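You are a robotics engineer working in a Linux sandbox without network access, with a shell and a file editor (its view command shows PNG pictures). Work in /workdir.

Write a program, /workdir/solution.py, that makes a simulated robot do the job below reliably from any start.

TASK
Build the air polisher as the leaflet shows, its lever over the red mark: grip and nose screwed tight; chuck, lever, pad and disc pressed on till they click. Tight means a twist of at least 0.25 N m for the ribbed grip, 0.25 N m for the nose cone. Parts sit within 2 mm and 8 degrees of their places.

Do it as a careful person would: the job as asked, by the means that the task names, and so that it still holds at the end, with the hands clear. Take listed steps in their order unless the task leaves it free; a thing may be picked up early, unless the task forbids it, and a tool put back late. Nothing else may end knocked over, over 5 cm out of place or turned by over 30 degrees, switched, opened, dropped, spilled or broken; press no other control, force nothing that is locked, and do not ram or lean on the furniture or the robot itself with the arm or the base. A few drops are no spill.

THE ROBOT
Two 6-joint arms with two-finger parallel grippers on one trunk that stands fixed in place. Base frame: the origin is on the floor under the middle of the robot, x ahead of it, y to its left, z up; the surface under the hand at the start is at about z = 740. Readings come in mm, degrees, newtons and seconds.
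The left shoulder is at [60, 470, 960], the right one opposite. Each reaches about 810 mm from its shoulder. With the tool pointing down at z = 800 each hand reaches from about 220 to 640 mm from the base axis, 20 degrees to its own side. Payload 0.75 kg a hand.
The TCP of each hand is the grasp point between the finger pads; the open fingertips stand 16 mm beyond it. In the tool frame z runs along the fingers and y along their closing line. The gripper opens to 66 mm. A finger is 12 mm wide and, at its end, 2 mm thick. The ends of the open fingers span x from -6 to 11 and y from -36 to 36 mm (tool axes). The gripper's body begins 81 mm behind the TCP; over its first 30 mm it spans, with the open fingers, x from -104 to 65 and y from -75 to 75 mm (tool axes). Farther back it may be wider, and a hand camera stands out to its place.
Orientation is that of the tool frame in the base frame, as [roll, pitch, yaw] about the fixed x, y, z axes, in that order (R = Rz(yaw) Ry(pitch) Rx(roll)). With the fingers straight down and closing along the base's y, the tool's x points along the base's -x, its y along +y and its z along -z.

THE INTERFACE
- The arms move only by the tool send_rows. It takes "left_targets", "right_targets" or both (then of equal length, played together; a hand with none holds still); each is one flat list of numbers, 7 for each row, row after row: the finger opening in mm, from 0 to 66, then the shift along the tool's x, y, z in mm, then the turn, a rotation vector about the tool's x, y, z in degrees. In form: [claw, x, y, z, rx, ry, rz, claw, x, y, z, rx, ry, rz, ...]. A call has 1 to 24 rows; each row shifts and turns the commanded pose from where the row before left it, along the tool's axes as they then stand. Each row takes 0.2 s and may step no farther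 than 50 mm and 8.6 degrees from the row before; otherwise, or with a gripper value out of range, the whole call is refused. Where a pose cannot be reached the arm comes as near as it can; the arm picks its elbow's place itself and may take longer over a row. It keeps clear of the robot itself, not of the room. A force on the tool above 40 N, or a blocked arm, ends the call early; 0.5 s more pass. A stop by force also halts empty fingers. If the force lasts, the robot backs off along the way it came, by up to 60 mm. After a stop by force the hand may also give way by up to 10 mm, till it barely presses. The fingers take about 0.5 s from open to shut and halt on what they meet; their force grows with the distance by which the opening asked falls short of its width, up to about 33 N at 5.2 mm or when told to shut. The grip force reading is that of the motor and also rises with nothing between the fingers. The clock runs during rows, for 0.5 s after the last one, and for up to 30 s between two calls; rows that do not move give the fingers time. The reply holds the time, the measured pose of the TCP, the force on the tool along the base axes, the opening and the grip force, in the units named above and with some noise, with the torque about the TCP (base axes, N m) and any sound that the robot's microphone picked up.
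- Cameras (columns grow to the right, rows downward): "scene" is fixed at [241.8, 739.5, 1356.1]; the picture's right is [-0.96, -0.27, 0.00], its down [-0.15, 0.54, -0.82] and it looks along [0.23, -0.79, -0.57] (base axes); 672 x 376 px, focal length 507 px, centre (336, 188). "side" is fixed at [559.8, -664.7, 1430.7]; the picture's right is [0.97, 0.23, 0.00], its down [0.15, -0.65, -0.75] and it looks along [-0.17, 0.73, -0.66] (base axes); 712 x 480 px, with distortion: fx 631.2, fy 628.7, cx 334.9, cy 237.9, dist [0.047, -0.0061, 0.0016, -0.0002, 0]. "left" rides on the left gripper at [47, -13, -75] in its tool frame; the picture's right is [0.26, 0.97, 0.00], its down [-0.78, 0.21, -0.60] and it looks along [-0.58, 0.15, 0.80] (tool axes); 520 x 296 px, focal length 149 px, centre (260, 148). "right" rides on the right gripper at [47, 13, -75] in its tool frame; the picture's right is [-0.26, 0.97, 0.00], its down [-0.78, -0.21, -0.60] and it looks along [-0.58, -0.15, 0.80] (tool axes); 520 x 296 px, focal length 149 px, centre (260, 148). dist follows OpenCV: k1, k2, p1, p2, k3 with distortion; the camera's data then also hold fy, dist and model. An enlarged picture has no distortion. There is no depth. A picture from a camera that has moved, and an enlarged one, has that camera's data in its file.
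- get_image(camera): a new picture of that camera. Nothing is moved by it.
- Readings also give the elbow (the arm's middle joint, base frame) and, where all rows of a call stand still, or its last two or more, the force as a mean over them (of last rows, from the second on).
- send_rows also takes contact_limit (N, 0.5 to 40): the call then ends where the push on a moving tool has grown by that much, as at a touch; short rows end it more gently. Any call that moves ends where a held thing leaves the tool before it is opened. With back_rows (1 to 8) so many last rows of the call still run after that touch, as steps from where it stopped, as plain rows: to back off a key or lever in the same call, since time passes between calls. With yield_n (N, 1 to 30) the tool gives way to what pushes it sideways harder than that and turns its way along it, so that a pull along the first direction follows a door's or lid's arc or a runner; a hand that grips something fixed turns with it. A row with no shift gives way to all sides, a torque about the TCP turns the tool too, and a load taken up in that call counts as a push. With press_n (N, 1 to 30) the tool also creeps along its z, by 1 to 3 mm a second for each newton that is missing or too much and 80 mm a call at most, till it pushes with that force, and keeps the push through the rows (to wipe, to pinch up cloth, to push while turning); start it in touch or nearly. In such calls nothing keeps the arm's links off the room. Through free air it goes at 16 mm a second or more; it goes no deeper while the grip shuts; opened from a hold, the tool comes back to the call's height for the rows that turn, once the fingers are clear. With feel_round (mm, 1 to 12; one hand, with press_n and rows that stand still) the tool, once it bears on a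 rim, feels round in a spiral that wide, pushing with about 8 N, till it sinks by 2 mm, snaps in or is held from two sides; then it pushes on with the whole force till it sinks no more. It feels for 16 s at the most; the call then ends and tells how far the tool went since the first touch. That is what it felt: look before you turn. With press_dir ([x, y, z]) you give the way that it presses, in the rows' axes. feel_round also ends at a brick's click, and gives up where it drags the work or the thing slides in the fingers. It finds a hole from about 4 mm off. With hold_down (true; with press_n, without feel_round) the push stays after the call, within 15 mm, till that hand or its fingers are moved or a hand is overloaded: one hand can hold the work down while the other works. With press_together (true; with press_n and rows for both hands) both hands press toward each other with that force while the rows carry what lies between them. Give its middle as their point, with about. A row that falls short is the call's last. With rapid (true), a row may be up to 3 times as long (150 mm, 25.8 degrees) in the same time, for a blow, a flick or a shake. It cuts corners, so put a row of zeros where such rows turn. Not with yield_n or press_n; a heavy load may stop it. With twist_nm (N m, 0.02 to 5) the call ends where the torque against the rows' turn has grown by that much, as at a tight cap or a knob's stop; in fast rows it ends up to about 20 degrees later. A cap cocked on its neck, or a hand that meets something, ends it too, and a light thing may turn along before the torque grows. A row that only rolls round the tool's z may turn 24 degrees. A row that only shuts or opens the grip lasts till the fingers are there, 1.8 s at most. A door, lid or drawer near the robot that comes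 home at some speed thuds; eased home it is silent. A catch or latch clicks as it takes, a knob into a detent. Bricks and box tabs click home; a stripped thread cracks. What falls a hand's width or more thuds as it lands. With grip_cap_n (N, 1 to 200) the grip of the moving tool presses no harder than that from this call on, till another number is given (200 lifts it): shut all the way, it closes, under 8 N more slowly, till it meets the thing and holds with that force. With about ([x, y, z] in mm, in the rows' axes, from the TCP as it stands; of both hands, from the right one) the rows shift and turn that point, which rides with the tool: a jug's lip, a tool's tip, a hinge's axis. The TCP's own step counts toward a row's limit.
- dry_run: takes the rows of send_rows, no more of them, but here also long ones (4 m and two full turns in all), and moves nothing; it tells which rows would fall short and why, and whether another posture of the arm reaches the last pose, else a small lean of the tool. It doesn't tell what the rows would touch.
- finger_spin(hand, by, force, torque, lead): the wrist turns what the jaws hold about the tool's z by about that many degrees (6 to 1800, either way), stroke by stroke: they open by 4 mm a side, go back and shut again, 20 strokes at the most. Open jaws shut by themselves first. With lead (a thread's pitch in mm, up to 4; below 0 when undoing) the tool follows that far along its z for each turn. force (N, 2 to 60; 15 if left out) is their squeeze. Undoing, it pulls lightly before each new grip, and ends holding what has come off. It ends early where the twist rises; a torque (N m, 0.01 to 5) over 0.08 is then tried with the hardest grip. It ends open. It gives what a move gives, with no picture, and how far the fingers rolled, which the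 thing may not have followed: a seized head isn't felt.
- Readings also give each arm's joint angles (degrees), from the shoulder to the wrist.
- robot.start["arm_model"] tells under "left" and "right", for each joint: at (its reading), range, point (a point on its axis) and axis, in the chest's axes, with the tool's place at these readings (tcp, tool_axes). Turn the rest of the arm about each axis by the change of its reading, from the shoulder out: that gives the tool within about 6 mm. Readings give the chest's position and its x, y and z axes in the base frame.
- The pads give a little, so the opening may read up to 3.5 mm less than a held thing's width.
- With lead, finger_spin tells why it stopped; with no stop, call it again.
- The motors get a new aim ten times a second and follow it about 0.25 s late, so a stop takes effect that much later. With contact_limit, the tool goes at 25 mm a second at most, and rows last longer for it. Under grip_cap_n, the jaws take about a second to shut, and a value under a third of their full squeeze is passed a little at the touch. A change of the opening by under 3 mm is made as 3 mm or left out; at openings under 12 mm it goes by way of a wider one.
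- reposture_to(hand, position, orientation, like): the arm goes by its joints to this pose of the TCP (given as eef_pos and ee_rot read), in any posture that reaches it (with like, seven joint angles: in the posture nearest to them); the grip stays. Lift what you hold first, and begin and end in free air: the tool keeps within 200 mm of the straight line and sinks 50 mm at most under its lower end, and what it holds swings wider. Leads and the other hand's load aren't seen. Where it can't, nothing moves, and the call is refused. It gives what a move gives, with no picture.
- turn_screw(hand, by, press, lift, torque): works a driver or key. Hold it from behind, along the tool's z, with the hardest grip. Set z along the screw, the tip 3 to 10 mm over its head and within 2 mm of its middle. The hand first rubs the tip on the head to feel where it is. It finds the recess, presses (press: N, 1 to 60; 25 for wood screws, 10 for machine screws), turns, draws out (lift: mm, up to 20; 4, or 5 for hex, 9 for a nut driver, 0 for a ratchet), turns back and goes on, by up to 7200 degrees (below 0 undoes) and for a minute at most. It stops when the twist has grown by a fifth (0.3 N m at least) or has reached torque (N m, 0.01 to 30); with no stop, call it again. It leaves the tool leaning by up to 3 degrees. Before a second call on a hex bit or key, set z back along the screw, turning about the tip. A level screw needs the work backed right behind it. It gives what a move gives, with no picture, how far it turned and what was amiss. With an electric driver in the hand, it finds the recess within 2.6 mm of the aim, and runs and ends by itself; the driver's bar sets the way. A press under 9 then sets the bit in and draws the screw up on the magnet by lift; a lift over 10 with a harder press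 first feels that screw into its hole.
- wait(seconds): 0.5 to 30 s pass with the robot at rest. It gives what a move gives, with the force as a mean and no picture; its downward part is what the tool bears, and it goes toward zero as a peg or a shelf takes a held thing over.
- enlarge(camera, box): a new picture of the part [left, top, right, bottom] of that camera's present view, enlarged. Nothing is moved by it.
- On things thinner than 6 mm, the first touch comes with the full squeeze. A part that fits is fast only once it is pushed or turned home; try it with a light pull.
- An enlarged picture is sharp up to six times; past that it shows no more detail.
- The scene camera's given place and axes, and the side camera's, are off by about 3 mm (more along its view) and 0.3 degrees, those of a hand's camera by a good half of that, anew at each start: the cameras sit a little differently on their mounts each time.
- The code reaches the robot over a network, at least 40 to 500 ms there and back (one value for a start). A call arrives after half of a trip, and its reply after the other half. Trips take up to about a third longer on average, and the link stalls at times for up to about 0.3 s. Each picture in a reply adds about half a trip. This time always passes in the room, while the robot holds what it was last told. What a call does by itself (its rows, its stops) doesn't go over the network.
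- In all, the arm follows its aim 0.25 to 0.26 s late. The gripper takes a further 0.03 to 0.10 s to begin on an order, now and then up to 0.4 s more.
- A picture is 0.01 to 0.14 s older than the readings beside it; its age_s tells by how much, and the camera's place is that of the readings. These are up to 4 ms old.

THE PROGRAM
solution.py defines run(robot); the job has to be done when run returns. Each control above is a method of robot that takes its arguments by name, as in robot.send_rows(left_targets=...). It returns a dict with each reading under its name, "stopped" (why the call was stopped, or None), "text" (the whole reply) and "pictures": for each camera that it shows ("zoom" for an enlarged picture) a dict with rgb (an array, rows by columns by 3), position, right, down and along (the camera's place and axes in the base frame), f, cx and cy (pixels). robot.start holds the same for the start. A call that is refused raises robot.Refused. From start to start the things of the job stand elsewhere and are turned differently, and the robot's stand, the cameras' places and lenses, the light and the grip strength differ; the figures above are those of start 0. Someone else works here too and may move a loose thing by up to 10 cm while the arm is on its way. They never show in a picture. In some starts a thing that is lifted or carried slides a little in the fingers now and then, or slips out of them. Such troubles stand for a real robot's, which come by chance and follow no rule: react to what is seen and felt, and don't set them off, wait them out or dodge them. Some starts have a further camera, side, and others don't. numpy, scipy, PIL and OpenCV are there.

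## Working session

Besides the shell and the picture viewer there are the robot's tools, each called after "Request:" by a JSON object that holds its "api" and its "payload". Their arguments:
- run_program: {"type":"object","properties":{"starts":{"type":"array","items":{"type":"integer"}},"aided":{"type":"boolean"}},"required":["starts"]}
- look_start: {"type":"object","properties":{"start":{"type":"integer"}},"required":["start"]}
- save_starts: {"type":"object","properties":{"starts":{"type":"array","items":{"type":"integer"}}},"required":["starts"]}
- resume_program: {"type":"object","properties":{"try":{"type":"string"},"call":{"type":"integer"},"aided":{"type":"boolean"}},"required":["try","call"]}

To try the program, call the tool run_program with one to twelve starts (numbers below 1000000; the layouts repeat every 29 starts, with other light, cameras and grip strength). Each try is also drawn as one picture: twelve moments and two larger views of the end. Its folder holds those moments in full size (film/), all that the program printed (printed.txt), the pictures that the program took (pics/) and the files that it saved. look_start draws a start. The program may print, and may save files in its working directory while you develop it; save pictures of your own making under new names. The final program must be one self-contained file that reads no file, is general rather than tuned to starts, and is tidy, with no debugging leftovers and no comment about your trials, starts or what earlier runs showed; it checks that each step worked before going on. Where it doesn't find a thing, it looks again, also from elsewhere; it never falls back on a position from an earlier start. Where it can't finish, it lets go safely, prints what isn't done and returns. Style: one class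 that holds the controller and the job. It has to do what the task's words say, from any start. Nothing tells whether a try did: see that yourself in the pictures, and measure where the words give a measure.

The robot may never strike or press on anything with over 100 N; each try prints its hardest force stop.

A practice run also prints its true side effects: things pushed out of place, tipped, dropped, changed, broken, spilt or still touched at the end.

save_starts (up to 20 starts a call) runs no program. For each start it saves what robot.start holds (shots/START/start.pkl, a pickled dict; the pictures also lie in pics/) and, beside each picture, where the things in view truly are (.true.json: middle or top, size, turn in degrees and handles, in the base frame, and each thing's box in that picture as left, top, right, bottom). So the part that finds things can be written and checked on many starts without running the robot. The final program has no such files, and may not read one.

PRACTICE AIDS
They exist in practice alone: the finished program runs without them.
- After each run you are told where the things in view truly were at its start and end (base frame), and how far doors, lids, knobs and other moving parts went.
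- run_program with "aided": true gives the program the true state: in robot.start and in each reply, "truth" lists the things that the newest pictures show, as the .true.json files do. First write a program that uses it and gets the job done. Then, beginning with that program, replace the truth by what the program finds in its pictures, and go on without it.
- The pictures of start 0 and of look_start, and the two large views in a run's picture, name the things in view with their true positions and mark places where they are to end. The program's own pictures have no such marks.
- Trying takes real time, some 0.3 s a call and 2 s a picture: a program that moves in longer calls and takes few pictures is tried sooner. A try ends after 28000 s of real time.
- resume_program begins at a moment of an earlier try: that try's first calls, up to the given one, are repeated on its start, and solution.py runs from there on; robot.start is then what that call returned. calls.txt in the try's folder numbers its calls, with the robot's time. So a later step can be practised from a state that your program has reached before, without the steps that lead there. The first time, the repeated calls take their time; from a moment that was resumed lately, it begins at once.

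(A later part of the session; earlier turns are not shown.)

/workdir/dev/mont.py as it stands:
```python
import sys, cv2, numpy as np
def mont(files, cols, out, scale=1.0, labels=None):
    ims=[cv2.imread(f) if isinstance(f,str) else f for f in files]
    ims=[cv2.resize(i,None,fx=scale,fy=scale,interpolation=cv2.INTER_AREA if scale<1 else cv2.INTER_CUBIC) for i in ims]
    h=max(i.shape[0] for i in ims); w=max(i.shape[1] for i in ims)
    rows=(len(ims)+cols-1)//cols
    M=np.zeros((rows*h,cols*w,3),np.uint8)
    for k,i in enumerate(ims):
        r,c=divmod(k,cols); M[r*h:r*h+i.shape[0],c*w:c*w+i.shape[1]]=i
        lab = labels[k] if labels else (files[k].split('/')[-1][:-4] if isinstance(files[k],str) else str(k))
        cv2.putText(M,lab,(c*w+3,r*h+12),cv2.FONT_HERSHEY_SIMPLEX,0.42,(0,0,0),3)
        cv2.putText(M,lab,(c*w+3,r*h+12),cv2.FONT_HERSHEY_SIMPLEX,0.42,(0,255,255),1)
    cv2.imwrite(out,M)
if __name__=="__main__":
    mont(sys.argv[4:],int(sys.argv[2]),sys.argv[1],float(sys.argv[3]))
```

```bash
cd /workdir && df -h . | tail -1 && ls runs | tail -12 && wc -l src/*.py && cat mk.sh && cat ov.sh
```

```text
/dev/vda        252G   27G   55G  33% /
041_start44
041_start46
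041_start69
041_start70
042_start39
042_start42
042_start45
042_start47
042_start48
042_start58
042_start59
042_start62
   140 src/a_geom.py
   165 src/b_shapes.py
   115 src/c_parts.py
   316 src/d_sight.py
    42 src/e_chain.py
   112 src/f_plan.py
  1327 src/g_robot.py
  2217 total
#!/bin/bash
# mk.sh UNTIL [RESUME-snapshot] [extra file]
cd /workdir
cat src/[a-g]_*.py dev/harness.py > solution.py
echo "UNTIL='$1'; RESUME='${2:+/workdir/$2}'" >> solution.py
[ -n "$3" ] && cat $3 >> solution.py
python -m py_compile solution.py
[ -n "$2" ] && python -c "
import pickle; print('call',pickle.load(open('$2','rb'))[0])"
exit 0
#!/bin/bash
# ov.sh RUN scale cols n1 n2 ...
d=$(ls -d /workdir/runs/$1*/ | head -1); s=$2; c=$3; shift 3
python /workdir/dev/mont.py /workdir/dev/m1.png $c $s $(for n in "$@"; do printf "$d/ov/%04d.jpg " $n; done)
```

```bash
cd /workdir && cat src/g_robot.py | sed -n 1,420p
```

```text
# ---------------------------------------------------------------- controller and job

SIDES = {"left": 1, "right": -1}
SEEN = 0.25
FAINT = 0.16
AROUND = np.arange(0, 360, 6) * DEG
LEVEL = spread((40, 40, 0.3), (0.03, 0.03, 20))
PLAY = spread(0.5, 0.25)
BAND_TOP = np.array([0.13, 0.5, 0.5, 0.15, -0.15, 0.1]) * DEG
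HALF_BAND = np.array([0.13, 0.83, 0.33, 0.12, 0.12, 0.15]) * DEG
LOAD_SHARE = np.array([0, 0.0125, 0, 0, 0, 0])
JITTER = np.array([0.05, 0.14, 0.22, 0.1, 0.2, 0.1]) * DEG
CREEP = np.array([0.06, 0.3, 0.25, 0.15, 0.2, 0.15]) * DEG
STIFFNESS = np.array([3.0, 4.5, 6.0, 3.0, 3.5, 3.0]) * 1000 / DEG
LEAST_BEND = 14 * DEG
TRIES = 14
TWIST = 0.42
PITCH = 1.5
DRAG_DRIFT = np.array([0.01, 0.15, 0.08, 0.05, 0.05, 0.02, 0.01, 0.08, 0.03, 0.01, 0.01, 0.01, 0, 0, 0]) * DEG


class Polisher:
    """Keeps track of arms and parts, steers the arms, and builds the polisher. A step that does not work raises RuntimeError."""

    def __init__(self, robot):
        self.robot, self.reply, self.chance = robot, robot.start, np.random.default_rng(0)
        self.cov, self.tracked, self.things = np.zeros((0, 0)), [], {}
        self.clicked, self.tried, self.sightings = False, [], []
        self.arms = {hand: self.make_arm(hand) for hand in SIDES}

    # ------------------------------------------------------------ what is known, and how well

    def make_arm(self, hand):
        start = self.robot.start
        chain, read = chain_of(start, hand), read_pose(start, hand)
        mount = inverse(read) @ picture_pose(start["pictures"][hand])
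        base = frame("base", np.eye(4))
        tool = frame("tool", read, base)
        arm = SimpleNamespace(
            hand=hand, side=SIDES[hand], chain=chain, base=base, tool=tool, camera=frame("camera", mount, tool), mount=mount,
            lens={key: start["pictures"][hand][key] for key in ("f", "cx", "cy")}, size=start["pictures"][hand]["rgb"].shape[1::-1],
            fingers=[frame("finger", np.eye(4), tool, finger_body(side)) for side in (-1, 1)],
            palm=frame("palm", np.eye(4), tool, HAND), shoulder=chain.points[1],
            angles=chain.angles, offsets=np.zeros(6), play=np.eye(4), slot=None, width=OPEN, claw=OPEN, aim=read,
            held=None, hold=None)
        self.forget_lags(arm)
        self.doubt(arm, np.eye(6) * (2 * DEG) ** 2)
        self.doubt(base, spread(2.0, 0.1, pose(arm.shoulder)))
        self.doubt(tool, PLAY)
        self.doubt(arm.camera, spread(1.8, 0.2))
        self.tracked += [base, arm.camera]
        self.note(arm, read, start)
        return arm

    def doubt(self, thing, cov):
        """Replaces what is known about how far a thing may be off."""
        if thing.slot is None:
            thing.slot = slice(len(self.cov), len(self.cov) + 6)
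            self.cov = np.pad(self.cov, (0, 6))
        self.cov[thing.slot] = self.cov[:, thing.slot] = 0
        self.cov[thing.slot, thing.slot] = cov

    def loosen(self, thing, cov, keep=1.0):
        """Adds to the doubt about a thing, of whose present error only a share is kept."""
        self.cov[thing.slot] *= keep
        self.cov[:, thing.slot] *= keep
        self.cov[thing.slot, thing.slot] += cov

    def add(self, name, kind, local, parent, cov):
        thing = self.things[name] = frame(name, local, parent, SHAPES[kind])
        thing.kind = kind
        self.tracked.append(thing)
        self.doubt(thing, cov)
        return thing

    def hand_over(self, thing, parent, cov, place=None):
        """Makes a thing part of another from now on."""
        place = world(thing) if place is None else place
        thing.parent, thing.local = parent, place if parent is None else inverse(world(parent)) @ place
        self.doubt(thing, cov)

    def note(self, arm, read, reply=None):
        """Takes in a reading. The play between reading and truth is forgotten as the joints move."""
        rough = arm.angles if reply is None else np.array(reply[arm.hand + "_joint angles"])[JOINTS] * DEG
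        angles = backward(arm.chain, read, rough)[0]
        keep = np.exp(-np.abs(angles - arm.angles).sum() / (40 * DEG))
        self.loosen(arm.tool, (1 - keep ** 2) * PLAY, keep)
        arm.angles, arm.play = angles, step_of(keep * twist_between(np.eye(4), arm.play))
        arm.tool.local = forward(arm.chain, angles + arm.offsets)[0] @ arm.play
        if reply is not None:
            arm.width = reply[arm.hand + "_grip_width"]
            for finger, side in zip(arm.fingers, (-1, 1)):
                finger.local = pose((0, side * arm.width / 2, 0))

    def linkage(self, free):
        """How the free frames' twists follow from all unknowns."""
        link = np.zeros((len(free), 6, len(self.cov)))
        for rows, thing in zip(link, free):
            rows[:, thing.slot] = np.eye(6)
            for arm in self.arms.values():
                if thing is arm.tool:
                    rows[:, arm.slot] = forward(arm.chain, arm.angles + arm.offsets)[1]
        return link.reshape(-1, len(self.cov))

    def absorb(self, free, priors, link, posterior):
        """Passes the outcome of a fit on to all unknowns."""
        prior = link @ self.cov @ link.T
        gain = np.linalg.solve(prior, link @ self.cov).T
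        change = gain @ np.concatenate([twist_between(first, thing.local) for first, thing in zip(priors, free)])
        self.cov -= gain @ (prior - posterior) @ gain.T
        self.cov = (self.cov + self.cov.T) / 2
        for thing in self.tracked:
            if not among(thing, free):
                nudge([thing], change[thing.slot])
        for arm in self.arms.values():
            arm.offsets = arm.offsets + change[arm.slot]
            rigid = forward(arm.chain, arm.angles + arm.offsets)[0]
            if not among(arm.tool, free):
                arm.tool.local = rigid @ arm.play @ step_of(change[arm.tool.slot])
            arm.play = inverse(rigid) @ arm.tool.local

    def memory(self):
        return (self.cov.copy(), [(thing, thing.parent, thing.local) for thing in self.tracked],
                [(arm, arm.offsets, arm.play, arm.tool.local) for arm in self.arms.values()])

    def recall(self, memory):
        self.cov = memory[0].copy()
        for thing, parent, local in memory[1]:
            thing.parent, thing.local = parent, local
        for arm, offsets, play, local in memory[2]:
            arm.offsets, arm.play, arm.tool.local = offsets, play, local

    def known(self, but=None):
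        return [thing for thing in self.things.values() if thing is not but and not thing.lost]

    def standing_on(self, base, but=None):
        return [thing for thing in self.things.values() if among(base, lineage(thing)) and thing is not but]

    def stack(self, but=None):
        return self.standing_on(self.things["fixture"], but)

    def floor_at(self, points):
        """The height of the table, or of the board or the fixture's plate that lies there."""
        heights = TABLE
        for name, half, top in (("left board", (105, 100), 0), ("right board", (105, 100), 0), ("fixture", (44, 50), 8)):
            place = world(self.things[name])
            heights = np.maximum(heights, (place[2, 3] + top) * (abs(carry(inverse(place), points)[..., :2]) < half).all(axis=-1))
        return heights

    # ------------------------------------------------------------ looking

    def call(self, control, **arguments):
        try:
            reply = getattr(self.robot, control)(**arguments)
        except self.robot.Refused as refusal:
            raise RuntimeError(f"{control} was refused: {refusal}") from refusal
        heard = " ".join(line for line in reply["text"].split("\n") if line.startswith("heard"))
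        self.clicked = (self.clicked or "snap" in heard or "click" in heard) and "pop" not in heard
        return reply

    def look(self, arm, point, span):
        """A view from a hand's camera, enlarged till it is about span mm high around a point."""
        local = carry(inverse(world(arm.camera)), point)
        depth, size = max(local[2], 20), np.array(arm.size, float)
        half = size / 2 / np.clip(size[1] * depth ** 2 / (arm.lens["f"] * span * np.hypot(depth, local[1])), 1.05, 6)
        centre = np.clip(local[:2] / depth * arm.lens["f"] + (arm.lens["cx"], arm.lens["cy"]), half, size - half)
        box = np.clip(np.concatenate([centre - half, centre + half]), 0, np.tile(size, 2))
        picture = self.call("enlarge", camera=arm.hand, box=box.round(2).tolist())["pictures"]["zoom"]
        self.note(arm, picture_pose(picture) @ inverse(arm.mount))
        return view_of(picture, arm.camera)

    def both_look(self, arm, point, span):
        return [self.look(eye, point, span) for eye in (arm, self.other(arm))]

    def hands_in(self, view):
        return [each for arm in self.arms.values() for each in arm.fingers + [arm.palm] * (view.camera is not arm.camera)]

    def covers(self, view):
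        return self.hands_in(view) + self.known()

    def fit(self, view, things, seek=True, covers=None, begin=None):
        """Fits things to a view and gives how well they agree with it; where they are not seen, nothing is changed.

        With begin, the fit sets out from that pose of the first thing, however far it is from what was known.
        """
        covers = self.covers(view) if covers is None else covers
        samples = visible_edges(view, things, covers)
        if count_of(samples) < 12:
            return 0.0
        free = []
        for each in lineage(view.camera) + [each for sample in samples for each in lineage(sample.thing)]:
            if each.slot is not None and not among(each, free):
                free.append(each)
        link, priors = self.linkage(free), [thing.local for thing in free]
        prior = link @ self.cov @ link.T
        if begin is not None:
            things[0].local = begin
        if seek:
            search(samples, free, prior)
        else:
            refine(samples, free, priors, prior, (4, 3, 2, 1.5))
        samples = visible_edges(view, [sample.thing for sample in samples], covers)
        posterior = refine(samples, free, priors, prior, (1.5, 1, 1))
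        score = agreement(samples).mean() if count_of(samples) >= 12 else 0.0
        if score >= SEEN:
            self.absorb(free, priors, link, posterior)
        else:
            for thing, first in zip(free, priors):
                thing.local = first
        return score

    def weigh(self, views, things, seek=True, handicap=0.0):
        """Fits things to the views in turn. Gives the best and the least view's agreement, that of all edges, and what is then known."""
        score = max([self.fit(view, things, seek) for view in views])
        each = [agreement(visible_edges(view, things, self.covers(view))) for view in views]
        edges = np.concatenate(each)
        return SimpleNamespace(score=score, mean=edges.sum() / (len(edges) + 1), evidence=(edges - 0.15 - handicap).sum(),
                               least=min((seen.sum() + 3) / (len(seen) + 10) for seen in each), count=len(edges),
                               memory=self.memory())

    def adopt(self, outcomes):
        best = max(outcomes, key=lambda outcome: (outcome.score >= SEEN, outcome.least > FAINT, outcome.evidence))
        self.recall(best.memory)
        return best

    def refit(self, views, things, loose, wide, good):
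        """Fits things to views, in either order; where they agree less than well, tries whether a frame is off by far more."""
        before, outcomes = self.memory(), []
        for widen in (0, 1):
            for order in [views, views[::-1]][:len(views)]:
                self.recall(before)
                self.loosen(loose, wide * widen)
                outcomes.append(self.weigh(order, things, handicap=0.04 * widen))
            if max(outcome.mean for outcome in outcomes) >= good:
                break
        return self.adopt(outcomes).score

    def pick_guess(self, views, root, guesses, cov, seek=False):
        """Fits a thing, with all that stands on it, from the guessed pose that the views bear out best."""
        before, outcomes = self.memory(), []
        for guess in guesses:
            self.recall(before)
            self.hand_over(root, root.parent, cov, guess)
            outcomes.append(self.weigh(views, self.standing_on(root), seek))
        return self.adopt(outcomes)

    def locate(self, view, root, centre, radius, yaws=AROUND):
        """Looks for a thing, with all that stands on it, anywhere within a radius."""
        before = self.memory()
        guesses = scan([view], root, self.standing_on(root), centre, radius, yaws)
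        found = self.pick_guess([view], root, guesses, LEVEL).score >= SEEN
        if not found:
            self.recall(before)
        return found

    def find(self, arm, root, span, radius, yaws=AROUND):
        """Locates a thing from where the hand is, else from other sides. Gives the view, and what was known before it."""
        centre = world(root)[:3, 3]
        for swerve in (None, 0, 30, -30):
            if swerve is not None:
                self.watch(arm, centre + UP * 150, 150, swerve * DEG)
            view, before = self.look(arm, centre - (radius / 5, 0, 0), span), self.memory()
            if self.locate(view, root, centre, radius, yaws):
                return view, before
        raise RuntimeError(f"the {root.name} is not to be seen")

    def calibrate(self, arm):
        """Finds how the camera sits on its mount, from the fingers in its picture."""
        edges = [frame("finger", np.eye(4), finger, finger_edges(side)) for finger, side in zip(arm.fingers, (-1, 1))]
        self.fit(self.look(arm, carry(world(arm.tool), (-12, 0, -5)), 90), edges, covers=[])

    def survey(self):
        """Finds the two boards and the fixture between them, and how the arms stand to each other."""
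        self.things, (left, right) = {}, self.arms.values()
        for arm in (left, right):
            self.park(arm)
            self.calibrate(arm)
            board = self.add(arm.hand + " board", "board", pose((450, arm.side * 190, TABLE + BOARD_TOP)), None, LEVEL)
            for name, (kind, x, y, z, yaw) in BOARDS[arm.hand].items():
                self.add(name, kind, pose((x, y, z), yaw=yaw * DEG), board, spread((0.6, 0.6, 0.15), (0.2, 0.2, 1)))
            self.find(arm, board, 400, 150)
        centre = np.mean([self.things[hand + " board"].local[:3, 3] for hand in SIDES], axis=0) + (30, 0, -BOARD_TOP)
        fixture = self.add("fixture", "fixture", pose(centre), None, LEVEL)
        for arm in (left, right):
            self.watch(arm, centre + UP * 90, 150)
        view, _ = self.find(left, fixture, 260, 120)
        ends = [redness(view, carry(world(fixture), (x, 0, 8))) for x in (-37, 37)]
        if ends[1] > ends[0]:
            self.pick_guess([view], fixture, [world(fixture) @ pose(yaw=np.pi)], LEVEL)
        view, before = self.find(right, fixture, 220, 70, yaw_of(world(fixture)) + np.arange(-16, 17, 4) * DEG)
        seen = inverse(world(view.camera)) @ world(fixture)
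        self.recall(before)
        if self.fit(view, [fixture], seek=False, begin=world(view.camera) @ seen) < SEEN:
            raise RuntimeError("the two hands do not agree on where the fixture is")
        for view in self.both_look(left, world(fixture)[:3, 3], 200):
            self.fit(view, self.known())
        return True

    # ------------------------------------------------------------ moving

    def take_reply(self, reply):
        self.reply = reply
        for arm in self.arms.values():
            self.note(arm, read_pose(reply, arm.hand), reply)
        return reply

    def send(self, arm, aims, **options):
        """Plays commanded poses, one a row; the rows are rounded as the robot rounds them."""
        rows = []
        for aim in aims:
            twist = twist_between(arm.aim, aim)
            pieces = int(max(np.linalg.norm(twist[:3]) / 48, np.linalg.norm(twist[3:]) / (8.4 * DEG))) + 1
            for left in range(pieces, 0, -1):
                twist = twist_between(arm.aim, between(arm.aim, aim, 1 / left))
                shift, angle = twist[:3].round(1), (twist[3:] / DEG).round(2)
                arm.aim = arm.aim @ pose(shift, turn(angle * DEG))
                rows.append([float(arm.claw), *shift.tolist(), *angle.tolist()])
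        for first in range(0, len(rows), 24):
            self.take_reply(self.call("send_rows", **{arm.hand + "_targets": sum(rows[first:first + 24], [])}, **options))
            if self.reply["stopped"]:
                for each in self.arms.values():
                    each.aim = read_pose(self.reply, each.hand)
                raise RuntimeError(self.reply["stopped"])
            if "out of reach" in self.reply["text"]:
                self.restate(arm)
                raise RuntimeError(f"the {arm.hand} arm cannot go that way")
        return self.reply

    def restate(self, arm):
        """Commands the present pose outright, since rows that fall short leave the command unknown."""
        arm.aim = self.aim_at(arm, arm.angles, 0)
        angles = Rotation.from_matrix(arm.aim[:3, :3]).as_euler("xyz", degrees=True)
        self.take_reply(self.call("reposture_to", hand=arm.hand, position=arm.aim[:3, 3].tolist(), orientation=angles.tolist(),
                                  like=self.reply[arm.hand + "_joint angles"]))

    def angles_for(self, arm, target, near=None):
        """The joint readings at which the tool truly has a pose."""
        near = arm.angles if near is None else near
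        angles, miss = backward(arm.chain, inverse(arm.base.local) @ target @ inverse(arm.play), near + arm.offsets)
        return angles - arm.offsets, miss

    def lag_model(self, arm, angles, ways):
        """By how much each joint trails its command, as a usual value and as rows that weigh arm.drag.

        Friction holds a joint within a band; one that moves is at the band's edge (way 1 or -1).
        arm.drag holds how middle and half width of the bands differ from the usual, and the small
        turn by which the motors' aim falls short of the command.
        """
        half = HALF_BAND + LOAD_SHARE * angles
        short = np.linalg.inv(forward(arm.chain, angles)[1])[:, 3:]
        return BAND_TOP + (ways - 1) * half, np.hstack([np.eye(6), np.eye(6) * ways, short])

    def lags(self, arm, angles, ways):
        usual, rows = self.lag_model(arm, angles, ways)
        return usual + rows @ arm.drag

    def aim_at(self, arm, angles, ways):
        return forward(arm.chain, angles + self.lags(arm, angles, ways))[0]

    def forget_lags(self, arm):
        arm.drag, arm.drag_cov = np.zeros(15), np.diag((3 * DRAG_DRIFT) ** 2)

    def forget_turn(self, arm):
        arm.drag[12:] = arm.drag_cov[12:] = arm.drag_cov[:, 12:] = 0
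        arm.drag_cov[12:, 12:] = np.eye(3) * (0.22 * DEG) ** 2

    def learn_lags(self, arm, before, ways):
        """Kalman update of the friction bands after a move through free air."""
        lag, moved = backward(arm.chain, arm.aim, arm.angles)[0] - arm.angles, arm.angles - before
        low, high = self.lags(arm, arm.angles, -1), self.lags(arm, arm.angles, 1)
        ways = np.where(lag > high, 1, np.where(lag < low, -1, np.where(moved * ways > CREEP, ways, 0)))
        usual, rows = self.lag_model(arm, arm.angles, ways)
        noise = np.diag((JITTER + (ways == 0) * HALF_BAND * (3, 10, 3, 0.6, 0.6, 0.6)) ** 2)
        arm.drag_cov += np.diag(DRAG_DRIFT ** 2) * (0.02 + min(1, np.abs(moved).max()))
        gain = arm.drag_cov @ rows.T @ np.linalg.inv(rows @ arm.drag_cov @ rows.T + noise)
        arm.drag += gain @ (lag - usual - rows @ arm.drag)
        arm.drag_cov -= gain @ rows @ arm.drag_cov
        arm.drag_cov = (arm.drag_cov + arm.drag_cov.T) / 2
        arm.drag[6:12] = np.maximum(arm.drag[6:12], -0.7 * HALF_BAND)

    def follow(self, arm, path, slack=12.0, free=True, **options):
        """Moves through joint angles, one set a row; each command leads by its joint's friction, built up by slack mm a row."""
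        before, ways, aims = arm.angles, np.zeros(6), []
        self.forget_turn(arm)
        for angles, ahead in zip([before, *path], path):
            ways = np.where(np.abs(ahead - angles) * len(path) > 0.05 * DEG, np.sign(ahead - angles), ways)
            aims = aims or ramp(arm.aim, self.aim_at(arm, before, ways), slack)
            aims.append(self.aim_at(arm, ahead, ways))
        self.send(arm, aims, **options)
        if free:
            self.learn_lags(arm, before, ways)

    def trace(self, arm, poses, **options):
        path = [arm.angles]
        for place in poses:
            angles, miss = self.angles_for(arm, place, path[-1])
            if miss > 3 or angles[4] < min(LEAST_BEND - 5 * DEG, arm.angles[4] - DEG):
                raise RuntimeError(f"a place is out of the {arm.hand} arm's reach")
            path.append(angles)
        self.follow(arm, path[1:], **options)

    def glide(self, arm, target, pace=25.0, **options):
        """Moves the tool straight to a true pose, easing in and out; pace is in mm a row."""
        start = world(arm.tool)
        twist = twist_between(start, target)
        count = int(1.5 * max(np.linalg.norm(twist[:3]) / pace, np.linalg.norm(twist[3:]) / (6 * DEG))) + 2
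        self.trace(arm, [between(start, target, share) for share in eased(count)], **options)

    def slope(self, arm, point):
        """How a point of the tool moves for a turn of each joint."""
        jacobian = forward(arm.chain, arm.angles + arm.offsets)[1]
        return world(arm.tool)[:3, :3] @ (jacobian[:3] + np.cross(jacobian[3:].T, point).T)

    def slant(self, arm, point):
        """The line along which the shoulder, whose friction is least sure, lifts a point by 1 mm."""
        line = self.slope(arm, point)[:, 1]
        return line / line[2]

    def steer(self, arm, point, goal, pace=2.0, free=True, **options):
        """Takes a point of the tool a short way to a goal by shifts alone, since every turn shakes the wrist.
```

```bash
cd /workdir && cat src/g_robot.py | sed -n 420,880p
```

```text
        """Takes a point of the tool a short way to a goal by shifts alone, since every turn shakes the wrist.

        Each row is the shift that does best on a sample of the friction bands that are thought possible.
        """
        before, slope = arm.angles, self.slope(arm, point)
        weights = np.eye(3) + np.outer(UP, UP * 0.35 - self.slant(arm, point))
        lead = np.linalg.inv(forward(arm.chain, before)[1])[:, :3] @ arm.aim[:3, :3].T
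        lag = backward(arm.chain, arm.aim, before)[0] - before
        drags = arm.drag + self.chance.standard_normal((32, 15)) @ np.linalg.cholesky(arm.drag_cov + 1e-10 * np.eye(15)).T
        low, high = (usual + drags @ rows.T for usual, rows in (self.lag_model(arm, before, way) for way in (-1, 1)))
        low, high = np.minimum(low, lag), np.maximum(high, lag)
        gap, moved, shift, aims = goal - carry(world(arm.tool), point), np.zeros((32, 6)), np.zeros(3), []
        count = int(np.linalg.norm(gap) / pace) + 1
        for row in range(count):
            last, rough = shift, self.chance.normal(0, 0.25, (32, 3)) @ lead.T
            for width, stretch in ((2 + pace, 0), (1.5, 9), (1.5, 0), (0.5, 0), (0.2, 0)):
                trials = self.chance.normal(0, width, (200, 3)) + self.chance.normal(0, stretch, (200, 1)) * unit(slope[:, 1])
                shifts = shift + trials * (np.arange(200) > 0)[:, None]
                commands = (lag + shifts @ lead.T)[:, None] + rough
                outcomes = np.clip(moved, commands - high, commands - low)
                misses = (outcomes @ slope.T - gap * (row + 1) / count) @ weights
                misses[..., 2] *= 1 + 0.7 * (misses[..., 2] < 0)
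                best = np.argmin((misses ** 2).sum(axis=2).mean(axis=1) + 0.002 * ((shifts - last) ** 2).sum(axis=1))
                shift = shifts[best]
            moved = outcomes[best]
            aims.append(shifted(arm.aim, shift))
        self.send(arm, aims, **options)
        if free:
            self.learn_lags(arm, before, np.sign(arm.angles - before))

    def settle(self, arm, point, goal, tolerance, depth=1.0, tries=8, free=True):
        """Steers till a point of the tool is near its goal, sideways and in depth. Gives the gap that is left."""
        aim = goal
        for attempt in range(tries + 1):
            gap = goal - carry(world(arm.tool), point)
            side = np.linalg.norm(gap - gap[2] * self.slant(arm, point))
            good = side < tolerance * (1 + attempt / 8) and abs(gap[2]) < depth * (1 + attempt / 16)
            if free and attempt >= 2 and np.linalg.norm(gap + aim - goal) > 9:
                raise RuntimeError(f"something holds the {arm.hand} hand back")
            if good or attempt == tries:
                return np.linalg.norm(gap)
            aim = goal + 5 * self.slant(arm, point) * (gap[2] > depth and attempt < tries - 2)
            self.steer(arm, point, aim, free=free)

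    def lower(self, arm, point, goal, near=0.7):
        """Steers a point of the tool down to a goal in short stages. Gives up where something bears it."""
        owed = 0.0
        while owed < 6:
            height = carry(world(arm.tool), point)[2] - goal[2]
            if height < near:
                return True
            wanted = min(height + 0.5, 9 - owed)
            self.steer(arm, point, goal + UP * (height - wanted), free=False)
            made = height - carry(world(arm.tool), point)[2] + goal[2]
            owed = max(0.0, owed * (0.4 if made > 1.5 else 1) + wanted - made)
        return False

    def grip(self, arm, claw, squeeze=None):
        arm.claw = claw
        self.send(arm, [arm.aim], grip_cap_n=squeeze or 200)

    def rest(self, arm):
        """Sets the command so that no joint pushes or creeps."""
        self.forget_turn(arm)
        self.send(arm, ramp(arm.aim, self.aim_at(arm, arm.angles, 0), 5.0))

    def other(self, arm):
        return self.arms["left" if arm.hand == "right" else "right"]

    def bearing(self, arm, point):
        return np.arctan2(*(point - arm.shoulder)[1::-1])

    def posture(self, arm, place):
        """The joint readings for a pose, with the wrist bent its usual way; None where it is out of reach."""
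        wrist = carry(place, WRIST) - arm.shoulder
        if np.linalg.norm(wrist) > REACH + 0.5:
            return None
        angles, miss = self.angles_for(arm, place, np.array([-np.arctan2(wrist[1], wrist[0]), 25 * DEG, 95 * DEG, 0, 40 * DEG, 0]))
        if wrap(angles[4]) < 0:
            angles, miss = self.angles_for(arm, place, angles * (1, 1, 1, 1, -1, 1) + (0, 0, 0, np.pi, 0, np.pi))
        angles[3:] = wrap(angles[3:])
        low, high = arm.chain.limits.T
        usual = angles[4] > LEAST_BEND and abs(angles[3]) < 115 * DEG
        return angles if miss < 0.5 and usual and (low + 3 * DEG < angles).all() and (angles < high - 3 * DEG).all() else None

    def strain(self, arm, place):
        """How awkward a pose is for an arm; infinite where it is out of reach."""
        angles = self.posture(arm, place)
        if angles is None:
            return np.inf
        limits = np.exp(1 - np.abs(angles - arm.chain.limits.T).min() / (4 * DEG))
        return (np.exp((np.linalg.norm(carry(place, WRIST) - arm.shoulder) - 585) / 10) + (0.25 / np.sin(angles[4])) ** 2
                + (angles[3] / (60 * DEG)) ** 2 + (angles[5] / (90 * DEG)) ** 2 + 4 * limits)

    def ceiling(self, start, end, radius):
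        """The height of the tallest thing that stands near the way between two poses."""
        held = [arm.held for arm in self.arms.values()]
        return max([TABLE + 40] + [top_of(thing) for thing in self.known() if not among(thing, held)
                                   and distance_to(middle(thing)[:2], start[:2, 3], end[:2, 3]) < radius])

    def underside(self, arm, place):
        """The lowest height of a hand and its load at a pose."""
        load = [] if arm.held is None else [carry(arm.held.local, arm.held.form.skin)]
        return carry(place, np.concatenate([hand_points(arm.width), *load]))[:, 2].min()

    def raised(self, arm, place, height):
        """A pose lifted till hand and load are over a height, and drawn in as far as the arm's reach asks."""
        place = shifted(place, UP * max(0, height - self.underside(arm, place)))
        wrist = carry(place, WRIST) - arm.shoulder
        beyond = np.hypot(*wrist[:2]) - np.sqrt(max(REACH ** 2 - wrist[2] ** 2, 0))
        return shifted(place, -max(0, beyond) * unit(wrist * (1, 1, 0)))

    def sweep(self, arm, target, height):
        """Moves to a far pose joint by joint, with hand and load over a height."""
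        first, last = arm.angles, self.posture(arm, target)
        if last is None:
            raise RuntimeError(f"a place is out of the {arm.hand} arm's reach")
        span = max(np.linalg.norm(target[:3, 3] - world(arm.tool)[:3, 3]) / 30, np.abs(last - first).max() / (6 * DEG))
        poses = [arm.base.local @ forward(arm.chain, first + share * (last - first) + arm.offsets)[0] @ arm.play
                 for share in eased(int(1.5 * span) + 2)]
        self.trace(arm, [self.raised(arm, place, height) for place in poses])

    def travel(self, arm, target, height=0.0):
        """Moves to a pose over everything that stands on the table, and over a given height."""
        start = world(arm.tool)
        height = max(height, self.ceiling(start, target, 130) + 18)
        if self.underside(arm, start) < height - 3:
            self.glide(arm, self.raised(arm, start, height))
        self.sweep(arm, self.raised(arm, target, height), height - 4)
        if self.underside(arm, target) < height:
            self.glide(arm, self.raised(arm, target, 0))

    def stand_by(self, arm, target):
        arm.claw = OPEN
        if difference(world(arm.tool), target, 14, 8) > 1:
            self.travel(arm, target)

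    def park(self, arm, beyond=0.0):
        """Takes a free hand back to its own side, and well beyond a given y."""
        out = np.clip(arm.side * beyond, 0, 300)
        self.stand_by(arm, pose((300 + out / 4, arm.side * (210 + out), 980), leaning(-arm.side * 10 * DEG, 25 * DEG)))

    def watch(self, arm, point, back=135, swerve=0.0):
        """Sets a free hand where its camera sees a point."""
        azimuth = self.bearing(arm, point) + swerve
        for lean in (28, 14, 0, -14):
            target = self.raised(arm, pose(point - back * heading(azimuth) + UP * 75, leaning(azimuth, lean * DEG)), TABLE + 118)
            target = self.raised(arm, target, self.ceiling(target, target, 110) + 12)
            if self.posture(arm, target) is not None:
                break
        self.stand_by(arm, target)

    def watch_beside(self, arm, point, back, azimuth):
        """The same, well off the azimuth from which the other hand works."""
        apart = arm.side * (azimuth - self.bearing(arm, point))
        self.watch(arm, point, back, -arm.side * np.clip(85 * DEG - apart, 0, 35 * DEG))

    def draw_back(self, arm):
        """Opens the jaws a little, takes them up and back from what was between them, and opens them wide."""
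        self.grip(arm, min(OPEN, max(arm.claw, arm.width + 16 * (arm.claw == 0))))
        self.glide(arm, self.raised(arm, shifted(world(arm.tool), UP * 28 - 22 * heading(azimuth_of(world(arm.tool)))), 0), pace=8)
        self.grip(arm, OPEN)

    # ------------------------------------------------------------ finding a part that has strayed

    def echo(self, views, part):
        """How well the views bear a part out when it is slid on by its length, as print and long edges would."""
        place, scores = part.local, []
        for way in (-1, 1):
            part.local = place @ pose(UP * way * size_of(part.form))
            edges = np.concatenate([agreement(visible_edges(view, [part], self.covers(view))) for view in views])
            scores.append(edges.sum() / (len(edges) + 10))
        part.local = place
        return max(scores)

    def suspects(self, arm, part, spot, lift):
        """Poses in which a part may be lying near a spot, lift mm over the floor, by the edges that nothing else accounts for."""
        views, found, picked = self.both_look(arm, spot, 260), [], []
        for hand in SIDES:
            self.loosen(self.things[hand + " board"], spread((2, 2, 0), (0, 0, 1)))
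        for view in views:
            self.refit([view], self.known(), view.camera.parent, spread(4, 1), 0.3)
        for view in views:
            blank_out(view, self.known(), [each for each in self.covers(view) if not each.name.endswith("board")], spot[2])
        before = self.memory()
        for rest in resting_poses(part.form, STEPS[part.name].flat, part.kind in EVEN):
            for guess in scan(views, part, [part], spot, 125, AROUND, 5, shifted(rest, UP * lift), self.floor_at):
                part.local = guess
                self.doubt(part, level_spread(part, 3, 7))
                outcome = self.weigh(views, [part], seek=False)
                merit = outcome.mean * min(1, outcome.count / 80) - self.echo(views, part)
                found.append((merit - np.linalg.norm(middle(part) - spot) / 2000, part.local))
                self.recall(before)
        for _, guess in sorted(found, key=lambda pair: -pair[0]):
            if sum(np.linalg.norm(carry(guess - each, middle_of(part.form))) < 25 for each in picked) < 3:
                picked.append(guess)
        return picked[:7]

    def inspect(self, arm, part, guesses):
        """Fits a lost part to close views of both hands, from guesses that lie near each other."""
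        centres = [carry(guess, middle_of(part.form)) for guess in guesses]
        views = self.both_look(arm, np.mean(centres, axis=0), 45 + size_of(part.form) + np.ptp(centres, axis=0).max())
        for view in views:
            blank_out(view, self.known(), self.hands_in(view), TABLE)
        part.local, before, outcomes = guesses[0], self.memory(), []
        for order, shift, angle in ((1, (4, 4, 1), (2, 2, 7)), (1, 4, (9, 9, 7)), (-1, 7, 14), (1, 7, 14)):
            self.recall(before)
            outcomes.append(self.pick_guess(views[::order], part, guesses, level_spread(part, shift, angle), seek=True))
            outcomes[-1].evidence -= 0.05 * outcomes[-1].count * max(0, self.sinking(part) - 1.5)
            if len(outcomes) > 1:
                guesses = [world(part)]
                if max(outcome.score for outcome in outcomes) < SEEN:
                    break
        outcome = self.adopt(outcomes)
        if outcome.least > FAINT and (STEPS[part.name].keyed or part.kind == "rotor"):
            outcome = self.see_spin(views, part, spread(1.5, (3, 3, 10)))
        echo = max(0, self.echo(views, part) - 0.1)
        outcome.mean, outcome.evidence = outcome.mean - echo, outcome.evidence - echo * outcome.count
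        return outcome

    def see_spin(self, views, part, cov):
        """Fits a part from all the turns about its axis that look much alike."""
        angles = (0, np.pi)[:1 + (part.kind == "lever")] if STEPS[part.name].flat else AROUND[::3]
        return self.pick_guess(views, part, [world(part) @ pose(yaw=angle) for angle in angles], cov)

    def seek(self, part):
        """Finds a part that has been moved or has fallen: from several sides, farther out, and last by faint signs.

        A place where it has been seen twice already, without being got hold of, is passed over.
        """
        last, self.sightings = world(part), self.sightings or [middle(part)]
        latest, first = (place * (1, 1, 0) + UP * (TABLE + 8) for place in (middle(part), self.sightings[0]))
        falls = [shifted(last, -UP * drop) for drop in np.arange(0, skin_of(part)[:, 2].min() - TABLE + 5, 8)][::-1]
        ring = [first + 150 * heading(angle) for angle in AROUND[::10] + self.chance.uniform(0, np.pi)]
        spots = [latest, first, first, *sorted(ring, key=lambda spot: np.linalg.norm(spot - (480, 0, TABLE))), latest, first, first]
        self.hand_over(part, None, LEVEL)
        for index, (spot, (swerve, lift)) in enumerate(zip(spots, cycle([(0, 0), (30, BOARD_TOP), (-30, 8)]))):
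            arm = self.arms["left" if spot[1] > 0 else "right"]
            self.park(self.other(arm))
            self.watch(arm, spot + UP * 100, self.chance.uniform(80, 120), swerve * DEG)
            self.watch(self.other(arm), spot + UP * 100, self.chance.uniform(200, 240))
            groups = [[guess] for guess in self.suspects(arm, part, spot, lift * (index % 9 < 3))]
            before, outcomes = self.memory(), []
            for guesses in groups + [falls[k:k + 5] for k in range(0, len(falls) * (index % 9 < 3), 5)]:
                outcome = self.inspect(arm, part, guesses)
                missed = sum(np.linalg.norm(middle(part) - place) < 12 for place in self.sightings[1:])
                if outcome.mean > SEEN + 0.08 * (index < 9) and outcome.least > FAINT and outcome.count > 60 and missed < 2:
                    outcomes.append(outcome)
                self.recall(before)
            if outcomes:
                self.adopt(outcomes)
                self.sightings.append(middle(part))
                part.lost, part.strayed = False, True
                return self.park(self.other(arm))
        part.local, self.sightings = last, self.sightings[:1]
        raise RuntimeError(f"the {part.name} is not to be seen")

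    def follow_board(self, arm, part):
        """Makes sure of the board that a missing part should stand on. Tells whether the part has moved with it."""
        board = lineage(part)[-1]
        if board.kind != "board":
            return False
        self.watch(arm, world(board)[:3, 3] + UP * 130, 110)
        view = self.look(arm, world(board)[:3, 3], 320)
        if self.refit([view], self.standing_on(board, part), board, spread((5, 5, 0), (0, 0, 3)), 0.3) < SEEN:
            self.locate(view, board, world(board)[:3, 3], 120)
        return self.see_part(arm, part, 130)

    # ------------------------------------------------------------ taking a part

    def seat_of(self, plan):
        return world(self.things[plan.base]) @ plan.seat

    def upright(self, hold, grasp):
        """How a held part is to be turned when it is put in."""
        seat = self.seat_of(hold)
        if not hold.keyed:
            return pose(yaw=self.bearing(hold.arm, seat[:3, 3]) - azimuth_of(grasp))
        return pose(yaw=yaw_of(seat) + np.pi * (hold.name.startswith("vane") and grasp[0, 2] < 0))

    def seat_strain(self, hold, grasp=None):
        grasp = hold.grasp if grasp is None else grasp
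        return self.strain(hold.arm, shifted(self.upright(hold, grasp), self.seat_of(hold)[:3, 3]) @ grasp)

    def sinking(self, part):
        """How far a part seems to lie under the floor."""
        return max(0, self.floor_at(skin_of(part)).min() - skin_of(part)[:, 2].min())

    def off_floor(self, holds, part):
        """Those holds that come at a part from above, each made so shallow that the fingertips spare the floor."""
        place, error = world(part), min(4, self.sinking(part)) * (part.parent is None)
        for hold in holds:
            axes, point = place[:3, :3] @ hold.grasp[:3, :3], carry(place, hold.held_at)
            if axes[2, 2] > -0.63 or abs(axes[2, 1]) > 0.55:
                continue
            floor = max(self.floor_at(point + axes[:, 1] * side * (hold.opening / 2 + 4)) for side in (-1, 0, 1)) - error
            tips = point[2] + ((CORNERS - hold.spot) @ axes[2]).min() - abs(axes[2, 1]) * hold.opening / 2
            spot = hold.spot - axes[2] * (1, 0, 1) * max(0, floor + np.clip(point[2] - floor - 3.2, -0.7, 1.5) - tips)
            turned = np.hypot(*(axes[:2, 1] - heading(self.bearing(hold.arm, point) + np.pi / 2)[:2]))
            across = min(0, hold.arm.side * point[1]) / 70
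            cost = hold.cost + across ** 2 + (axes[2, 1] / 0.15) ** 2 + turned ** 2 / 2
            if spot[2] < 14.6 and abs(spot[0] - 3.2) < 4:
                yield hold_of(hold, hold.grasp[:3, :3], cost=cost + max(0, spot[2] - 12.5), spot=spot)

    def meeting(self, hold, grasp):
        """How the other hand can take a part from a spare hold, with the place where they meet; None if it cannot."""
        giver, taker = hold.arm, self.other(hold.arm)
        hand = carry(grasp, np.unique(np.concatenate([hand_points(hold.width), hand_points(hold.opening)]), axis=0))
        hand = hand[np.linalg.norm(hand[:, :2], axis=1) < 170]
        places = [pose((330 + 25 * hold.troubles, giver.side * y, 1030), yaw=yaw) for y, yaw in product((-30, 50), AROUND[::2])]
        places = [(place, max(self.strain(giver, place @ grasp @ pose(UP * -back)) for back in (0, 90))) for place in places
                  if giver.side * (place @ grasp)[1, 2] < 0.3]
        takes = [take for take in usual_holds(STEPS[hold.name], taker) if take.room == ROOMS[0] and take.grasp[2, 2] > -0.87]
        takes = [(take, cost + np.exp(2 - gap / 2)) for take in takes
                 if (shut := hand_gap(carry(inverse(take.grasp), hand), take.width)) > 1 and (cost := self.seat_strain(take)) < 20
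                 and (gap := min(shut, clearance(take.grasp, take.opening, hand))) > 1]
        pairs = [SimpleNamespace(**{**vars(take), "place": place, "cost": take.cost + first + second + (turned / 0.7) ** 2})
                 for (place, first), (take, second) in product(places, takes)
                 if abs(turned := wrap(azimuth_of(place @ take.grasp) - self.bearing(taker, place[:3, 3]))) < 70 * DEG]
        return cheapest(pairs, lambda pair: self.strain(taker, pair.place @ pair.grasp))

    def obstacles(self, part):
        """Points of what stands around a part."""
        points, centre = np.concatenate([skin_of(thing) for thing in self.known(part)]), middle(part)
        near = (np.linalg.norm(points[:, :2] - centre[:2], axis=1) < 200) & (points[:, 2] > self.floor_at(centre) + 2)
        return np.vstack([points[near & (not among(part, self.stack()))], centre - (300, 0, 100)])

    def risk(self, arm, tool, opening, points):
        """What speaks against bringing a hand down to a pose: strain, things in its way, and having failed there before."""
        cost = self.strain(arm, tool)
        if cost == np.inf or self.posture(arm, self.raised(arm, shifted(tool, UP * 90), 0)) is None:
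            return np.inf
        gap = clearance(tool, opening, points)
        cost += sum(10 * np.exp(-difference(tried, tool, 15, 25) ** 2) for tried in self.tried)
        return cost + np.exp(2 - gap / 2) if gap > -2 else np.inf

    def choose_hold(self, plan):
        """The arm and the hold that suit both ends of a part's way best; else one from which to pass it on, or to move it."""
        part = self.things[plan.name]
        place, points = world(part), self.obstacles(part)

        def risk(hold):
            return self.risk(hold.arm, place @ hold.grasp, hold.opening, points)

        holds = [hold for arm in self.arms.values() for hold in self.off_floor(usual_holds(plan, arm), part)]
        best = cheapest(holds, lambda hold: cost + 2 * self.seat_strain(hold) if (cost := risk(hold)) < np.inf else cost)
        if best is not None and best.cost <= 40:
            return best
        holds = [hold for arm in self.arms.values()
                 for hold in self.off_floor(spare_holds(plan, arm, place) + lengthwise_holds(plan, arm, part.form), part)
                 if hand_gap(carry(inverse(hold.grasp), part.form.skin), hold.width + 6) > 1]
        ranked = sorted(((cost, hold) for hold in holds if (cost := hold.cost + risk(hold)) < np.inf), key=lambda pair: pair[0])
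        for cost, hold in ranked[:30]:
            if (best is None or cost < best.cost - 20) and self.meeting(hold, hold.grasp):
                return hold
        return best or next((hold for _, hold in ranked), None)

    def drag(self, part):
        """Slides a part that the jaws cannot get round toward open room, with the shut fingertips on top of it."""
        points, skin, centre = self.obstacles(part), skin_of(part), middle(part)
        heights = skin[:, 2] - np.linalg.norm((skin - centre)[:, :2], axis=1) / 5
        top, gaps = skin[heights > heights.max() - 0.8].mean(axis=0), cKDTree(points[:, :2]).query

        def room(moved):
            return min(20, gaps(moved[:, :2])[0].min()) - 40 * np.mean(self.floor_at(moved) > self.floor_at(centre))

        way = max(map(heading, AROUND[::2]),
                  key=lambda way: room(skin + way * 12) + room(skin + way * 35) + 3 * way @ unit((400, 0, top[2]) - top))
        turns = [leaning(azimuth * DEG, lean * DEG) for azimuth, lean in product(range(-110, 111, 10), range(10, 61, 10))]
        places = [(arm, pose(top - axes @ HEEL, axes)) for arm in self.arms.values() for axes in turns]
        cost, arm, place = min(((self.risk(arm, place, 0, points), arm, place) for arm, place in places), key=lambda each: each[0])
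        if cost == np.inf or part.parent is not None:
            raise RuntimeError(f"the {part.name} is out of reach")
        self.tried.append(place)
        self.park(self.other(arm), centre[1])
        self.grip(arm, 0.0)
        self.travel(arm, self.raised(arm, place, top[2] + 20))
        self.see_part(arm, part, 100)
        self.settle(arm, HEEL, top + middle(part) - centre - 1.5 * way + UP, 0.6, 1.0)
        self.send(arm, ramp(arm.aim, shifted(arm.aim, way * 45), 3.0, hold=7), press_n=1.5, press_dir=(-arm.aim[2, :3]).tolist())
        self.send(arm, ramp(arm.aim, shifted(arm.aim, UP * 25), 8.0))
        self.restate(arm)
        self.hand_over(part, None, LEVEL, shifted(world(part), way * 30))
        part.lost, self.sightings = True, []
        self.grip(arm, OPEN)

    def see_part(self, arm, part, span):
        """Looks at a part that stands by itself, with what is around it."""
        view = self.look(arm, middle(part), span)
        if part.parent is not None:
            self.fit(view, self.standing_on(lineage(part)[-1], part))
        return self.refit([view], [part], part, level_spread(part, (4, 4, 0.5), (1, 1, 5)), 0.3) >= SEEN

    def reach_for(self, plan):
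        """Brings an open hand over a part, and follows the part if it has been moved."""
        part = self.things[plan.name]
        part.lost = part.lost or part.parent is None
        for _ in range(4):
            if part.lost:
                self.seek(part)
            hold, known = self.choose_hold(plan), world(part)
            if hold is None:
                self.drag(part)
                continue
            arm, other = hold.arm, self.other(hold.arm)
            if hold.passing or arm.side * known[1, 3] < 70 or np.linalg.norm((world(other.tool) - known)[:2, 3]) < 120:
                self.park(other, known[1, 3])
            arm.claw = OPEN
            self.tried.append(known @ hold.grasp)
            self.travel(arm, self.raised(arm, known @ hold.grasp, top_of(part) + 24))
            if not among(part, self.stack()):
                self.loosen(lineage(part)[-1], level_spread(lineage(part)[-1], (1, 1, 0), (0, 0, 0.5)))
            self.loosen(part, level_spread(part, (1.5, 1.5, 0), (0.3, 0.3, 2)))
            part.lost = not (self.see_part(arm, part, 150) or self.follow_board(arm, part))
            if not part.lost and np.linalg.norm((world(arm.tool) - world(part) @ hold.grasp)[:2, 3]) < 20:
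                return hold
        raise RuntimeError(f"the {plan.name} is not where it was seen")

    def grips(self, hold):
        soft = hold.squeeze and hold.width > 20
        return max(0.7, hold.width - (10 if soft else 5)) < hold.arm.width < hold.width + 2

    def close_on(self, hold):
        """Takes a part in the jaws."""
        arm, part = hold.arm, self.things[hold.name]
        arm.claw, narrow = hold.opening, hold.room < ROOMS[0]
        self.glide(arm, self.raised(arm, shifted(world(part) @ hold.grasp, UP * (9 + 12 * narrow)), 0))
        if not self.see_part(arm, part, 40 + size_of(part.form) * 0.8):
            raise RuntimeError(f"the {hold.name} is not where it was seen")
        if narrow:
            self.settle(arm, hold.spot, carry(world(part), hold.held_at) + UP * 14, 1.0, 2.0)
        self.settle(arm, hold.spot, carry(world(part), hold.held_at) + UP * 3, 1.0, 2.0)
        if self.settle(arm, hold.spot, carry(world(part), hold.held_at), 0.5, 0.9, tries=4 if hold.passing else 8) > 4:
            raise RuntimeError(f"the jaws do not get round the {hold.name}")
        self.grip(arm, 0.0, hold.squeeze)
        if not self.grips(hold):
            raise RuntimeError(f"the {hold.name} is not well in the jaws")

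    def take_up(self, hold):
        """Makes the part in the jaws ride with the hand."""
        arm, part = hold.arm, self.things[hold.name]
        local = inverse(world(arm.tool)) @ world(part)
        axes = turn(np.cross(local[:3, :3] @ np.rint(hold.grasp[:3, 1]), (0, 1, 0)) * hold.flat) @ local[:3, :3]
        part.parent, part.local = arm.tool, pose(carry(local, hold.held_at) * (1, 0, 1) - axes @ hold.held_at, axes)
        arm.held, arm.hold = part, hold
        self.doubt(part, self.slide(arm, (1, 0.3, 1), (1, 2.5, 1)))

    def slide(self, arm, shift, angle):
        """A covariance of the held part's pose, along the tool's axes and about the pads."""
        return spread(shift, angle, inverse(arm.held.local) @ pose(arm.hold.spot))

    def see_held(self, arm, views):
        """Fits the held part, which may have slid in the jaws."""
        self.loosen(arm.held, self.slide(arm, (0.2, 0.05, 0.2), (0.15, 0.5, 0.15)))
        if self.refit(views, [arm.held], arm.held, self.slide(arm, (5, 0.3, 5), (1, 8, 1)), 0.42) < SEEN:
            raise RuntimeError(f"the {arm.held.name} is not to be seen in the jaws")
        if arm.held.strayed and arm.hold.keyed and len(views) > 1:
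            arm.held.strayed = self.see_spin(views, arm.held, spread(0.5, (1, 1, 8))).least < SEEN

    def fetch(self, plan):
        hold = self.reach_for(plan)
```

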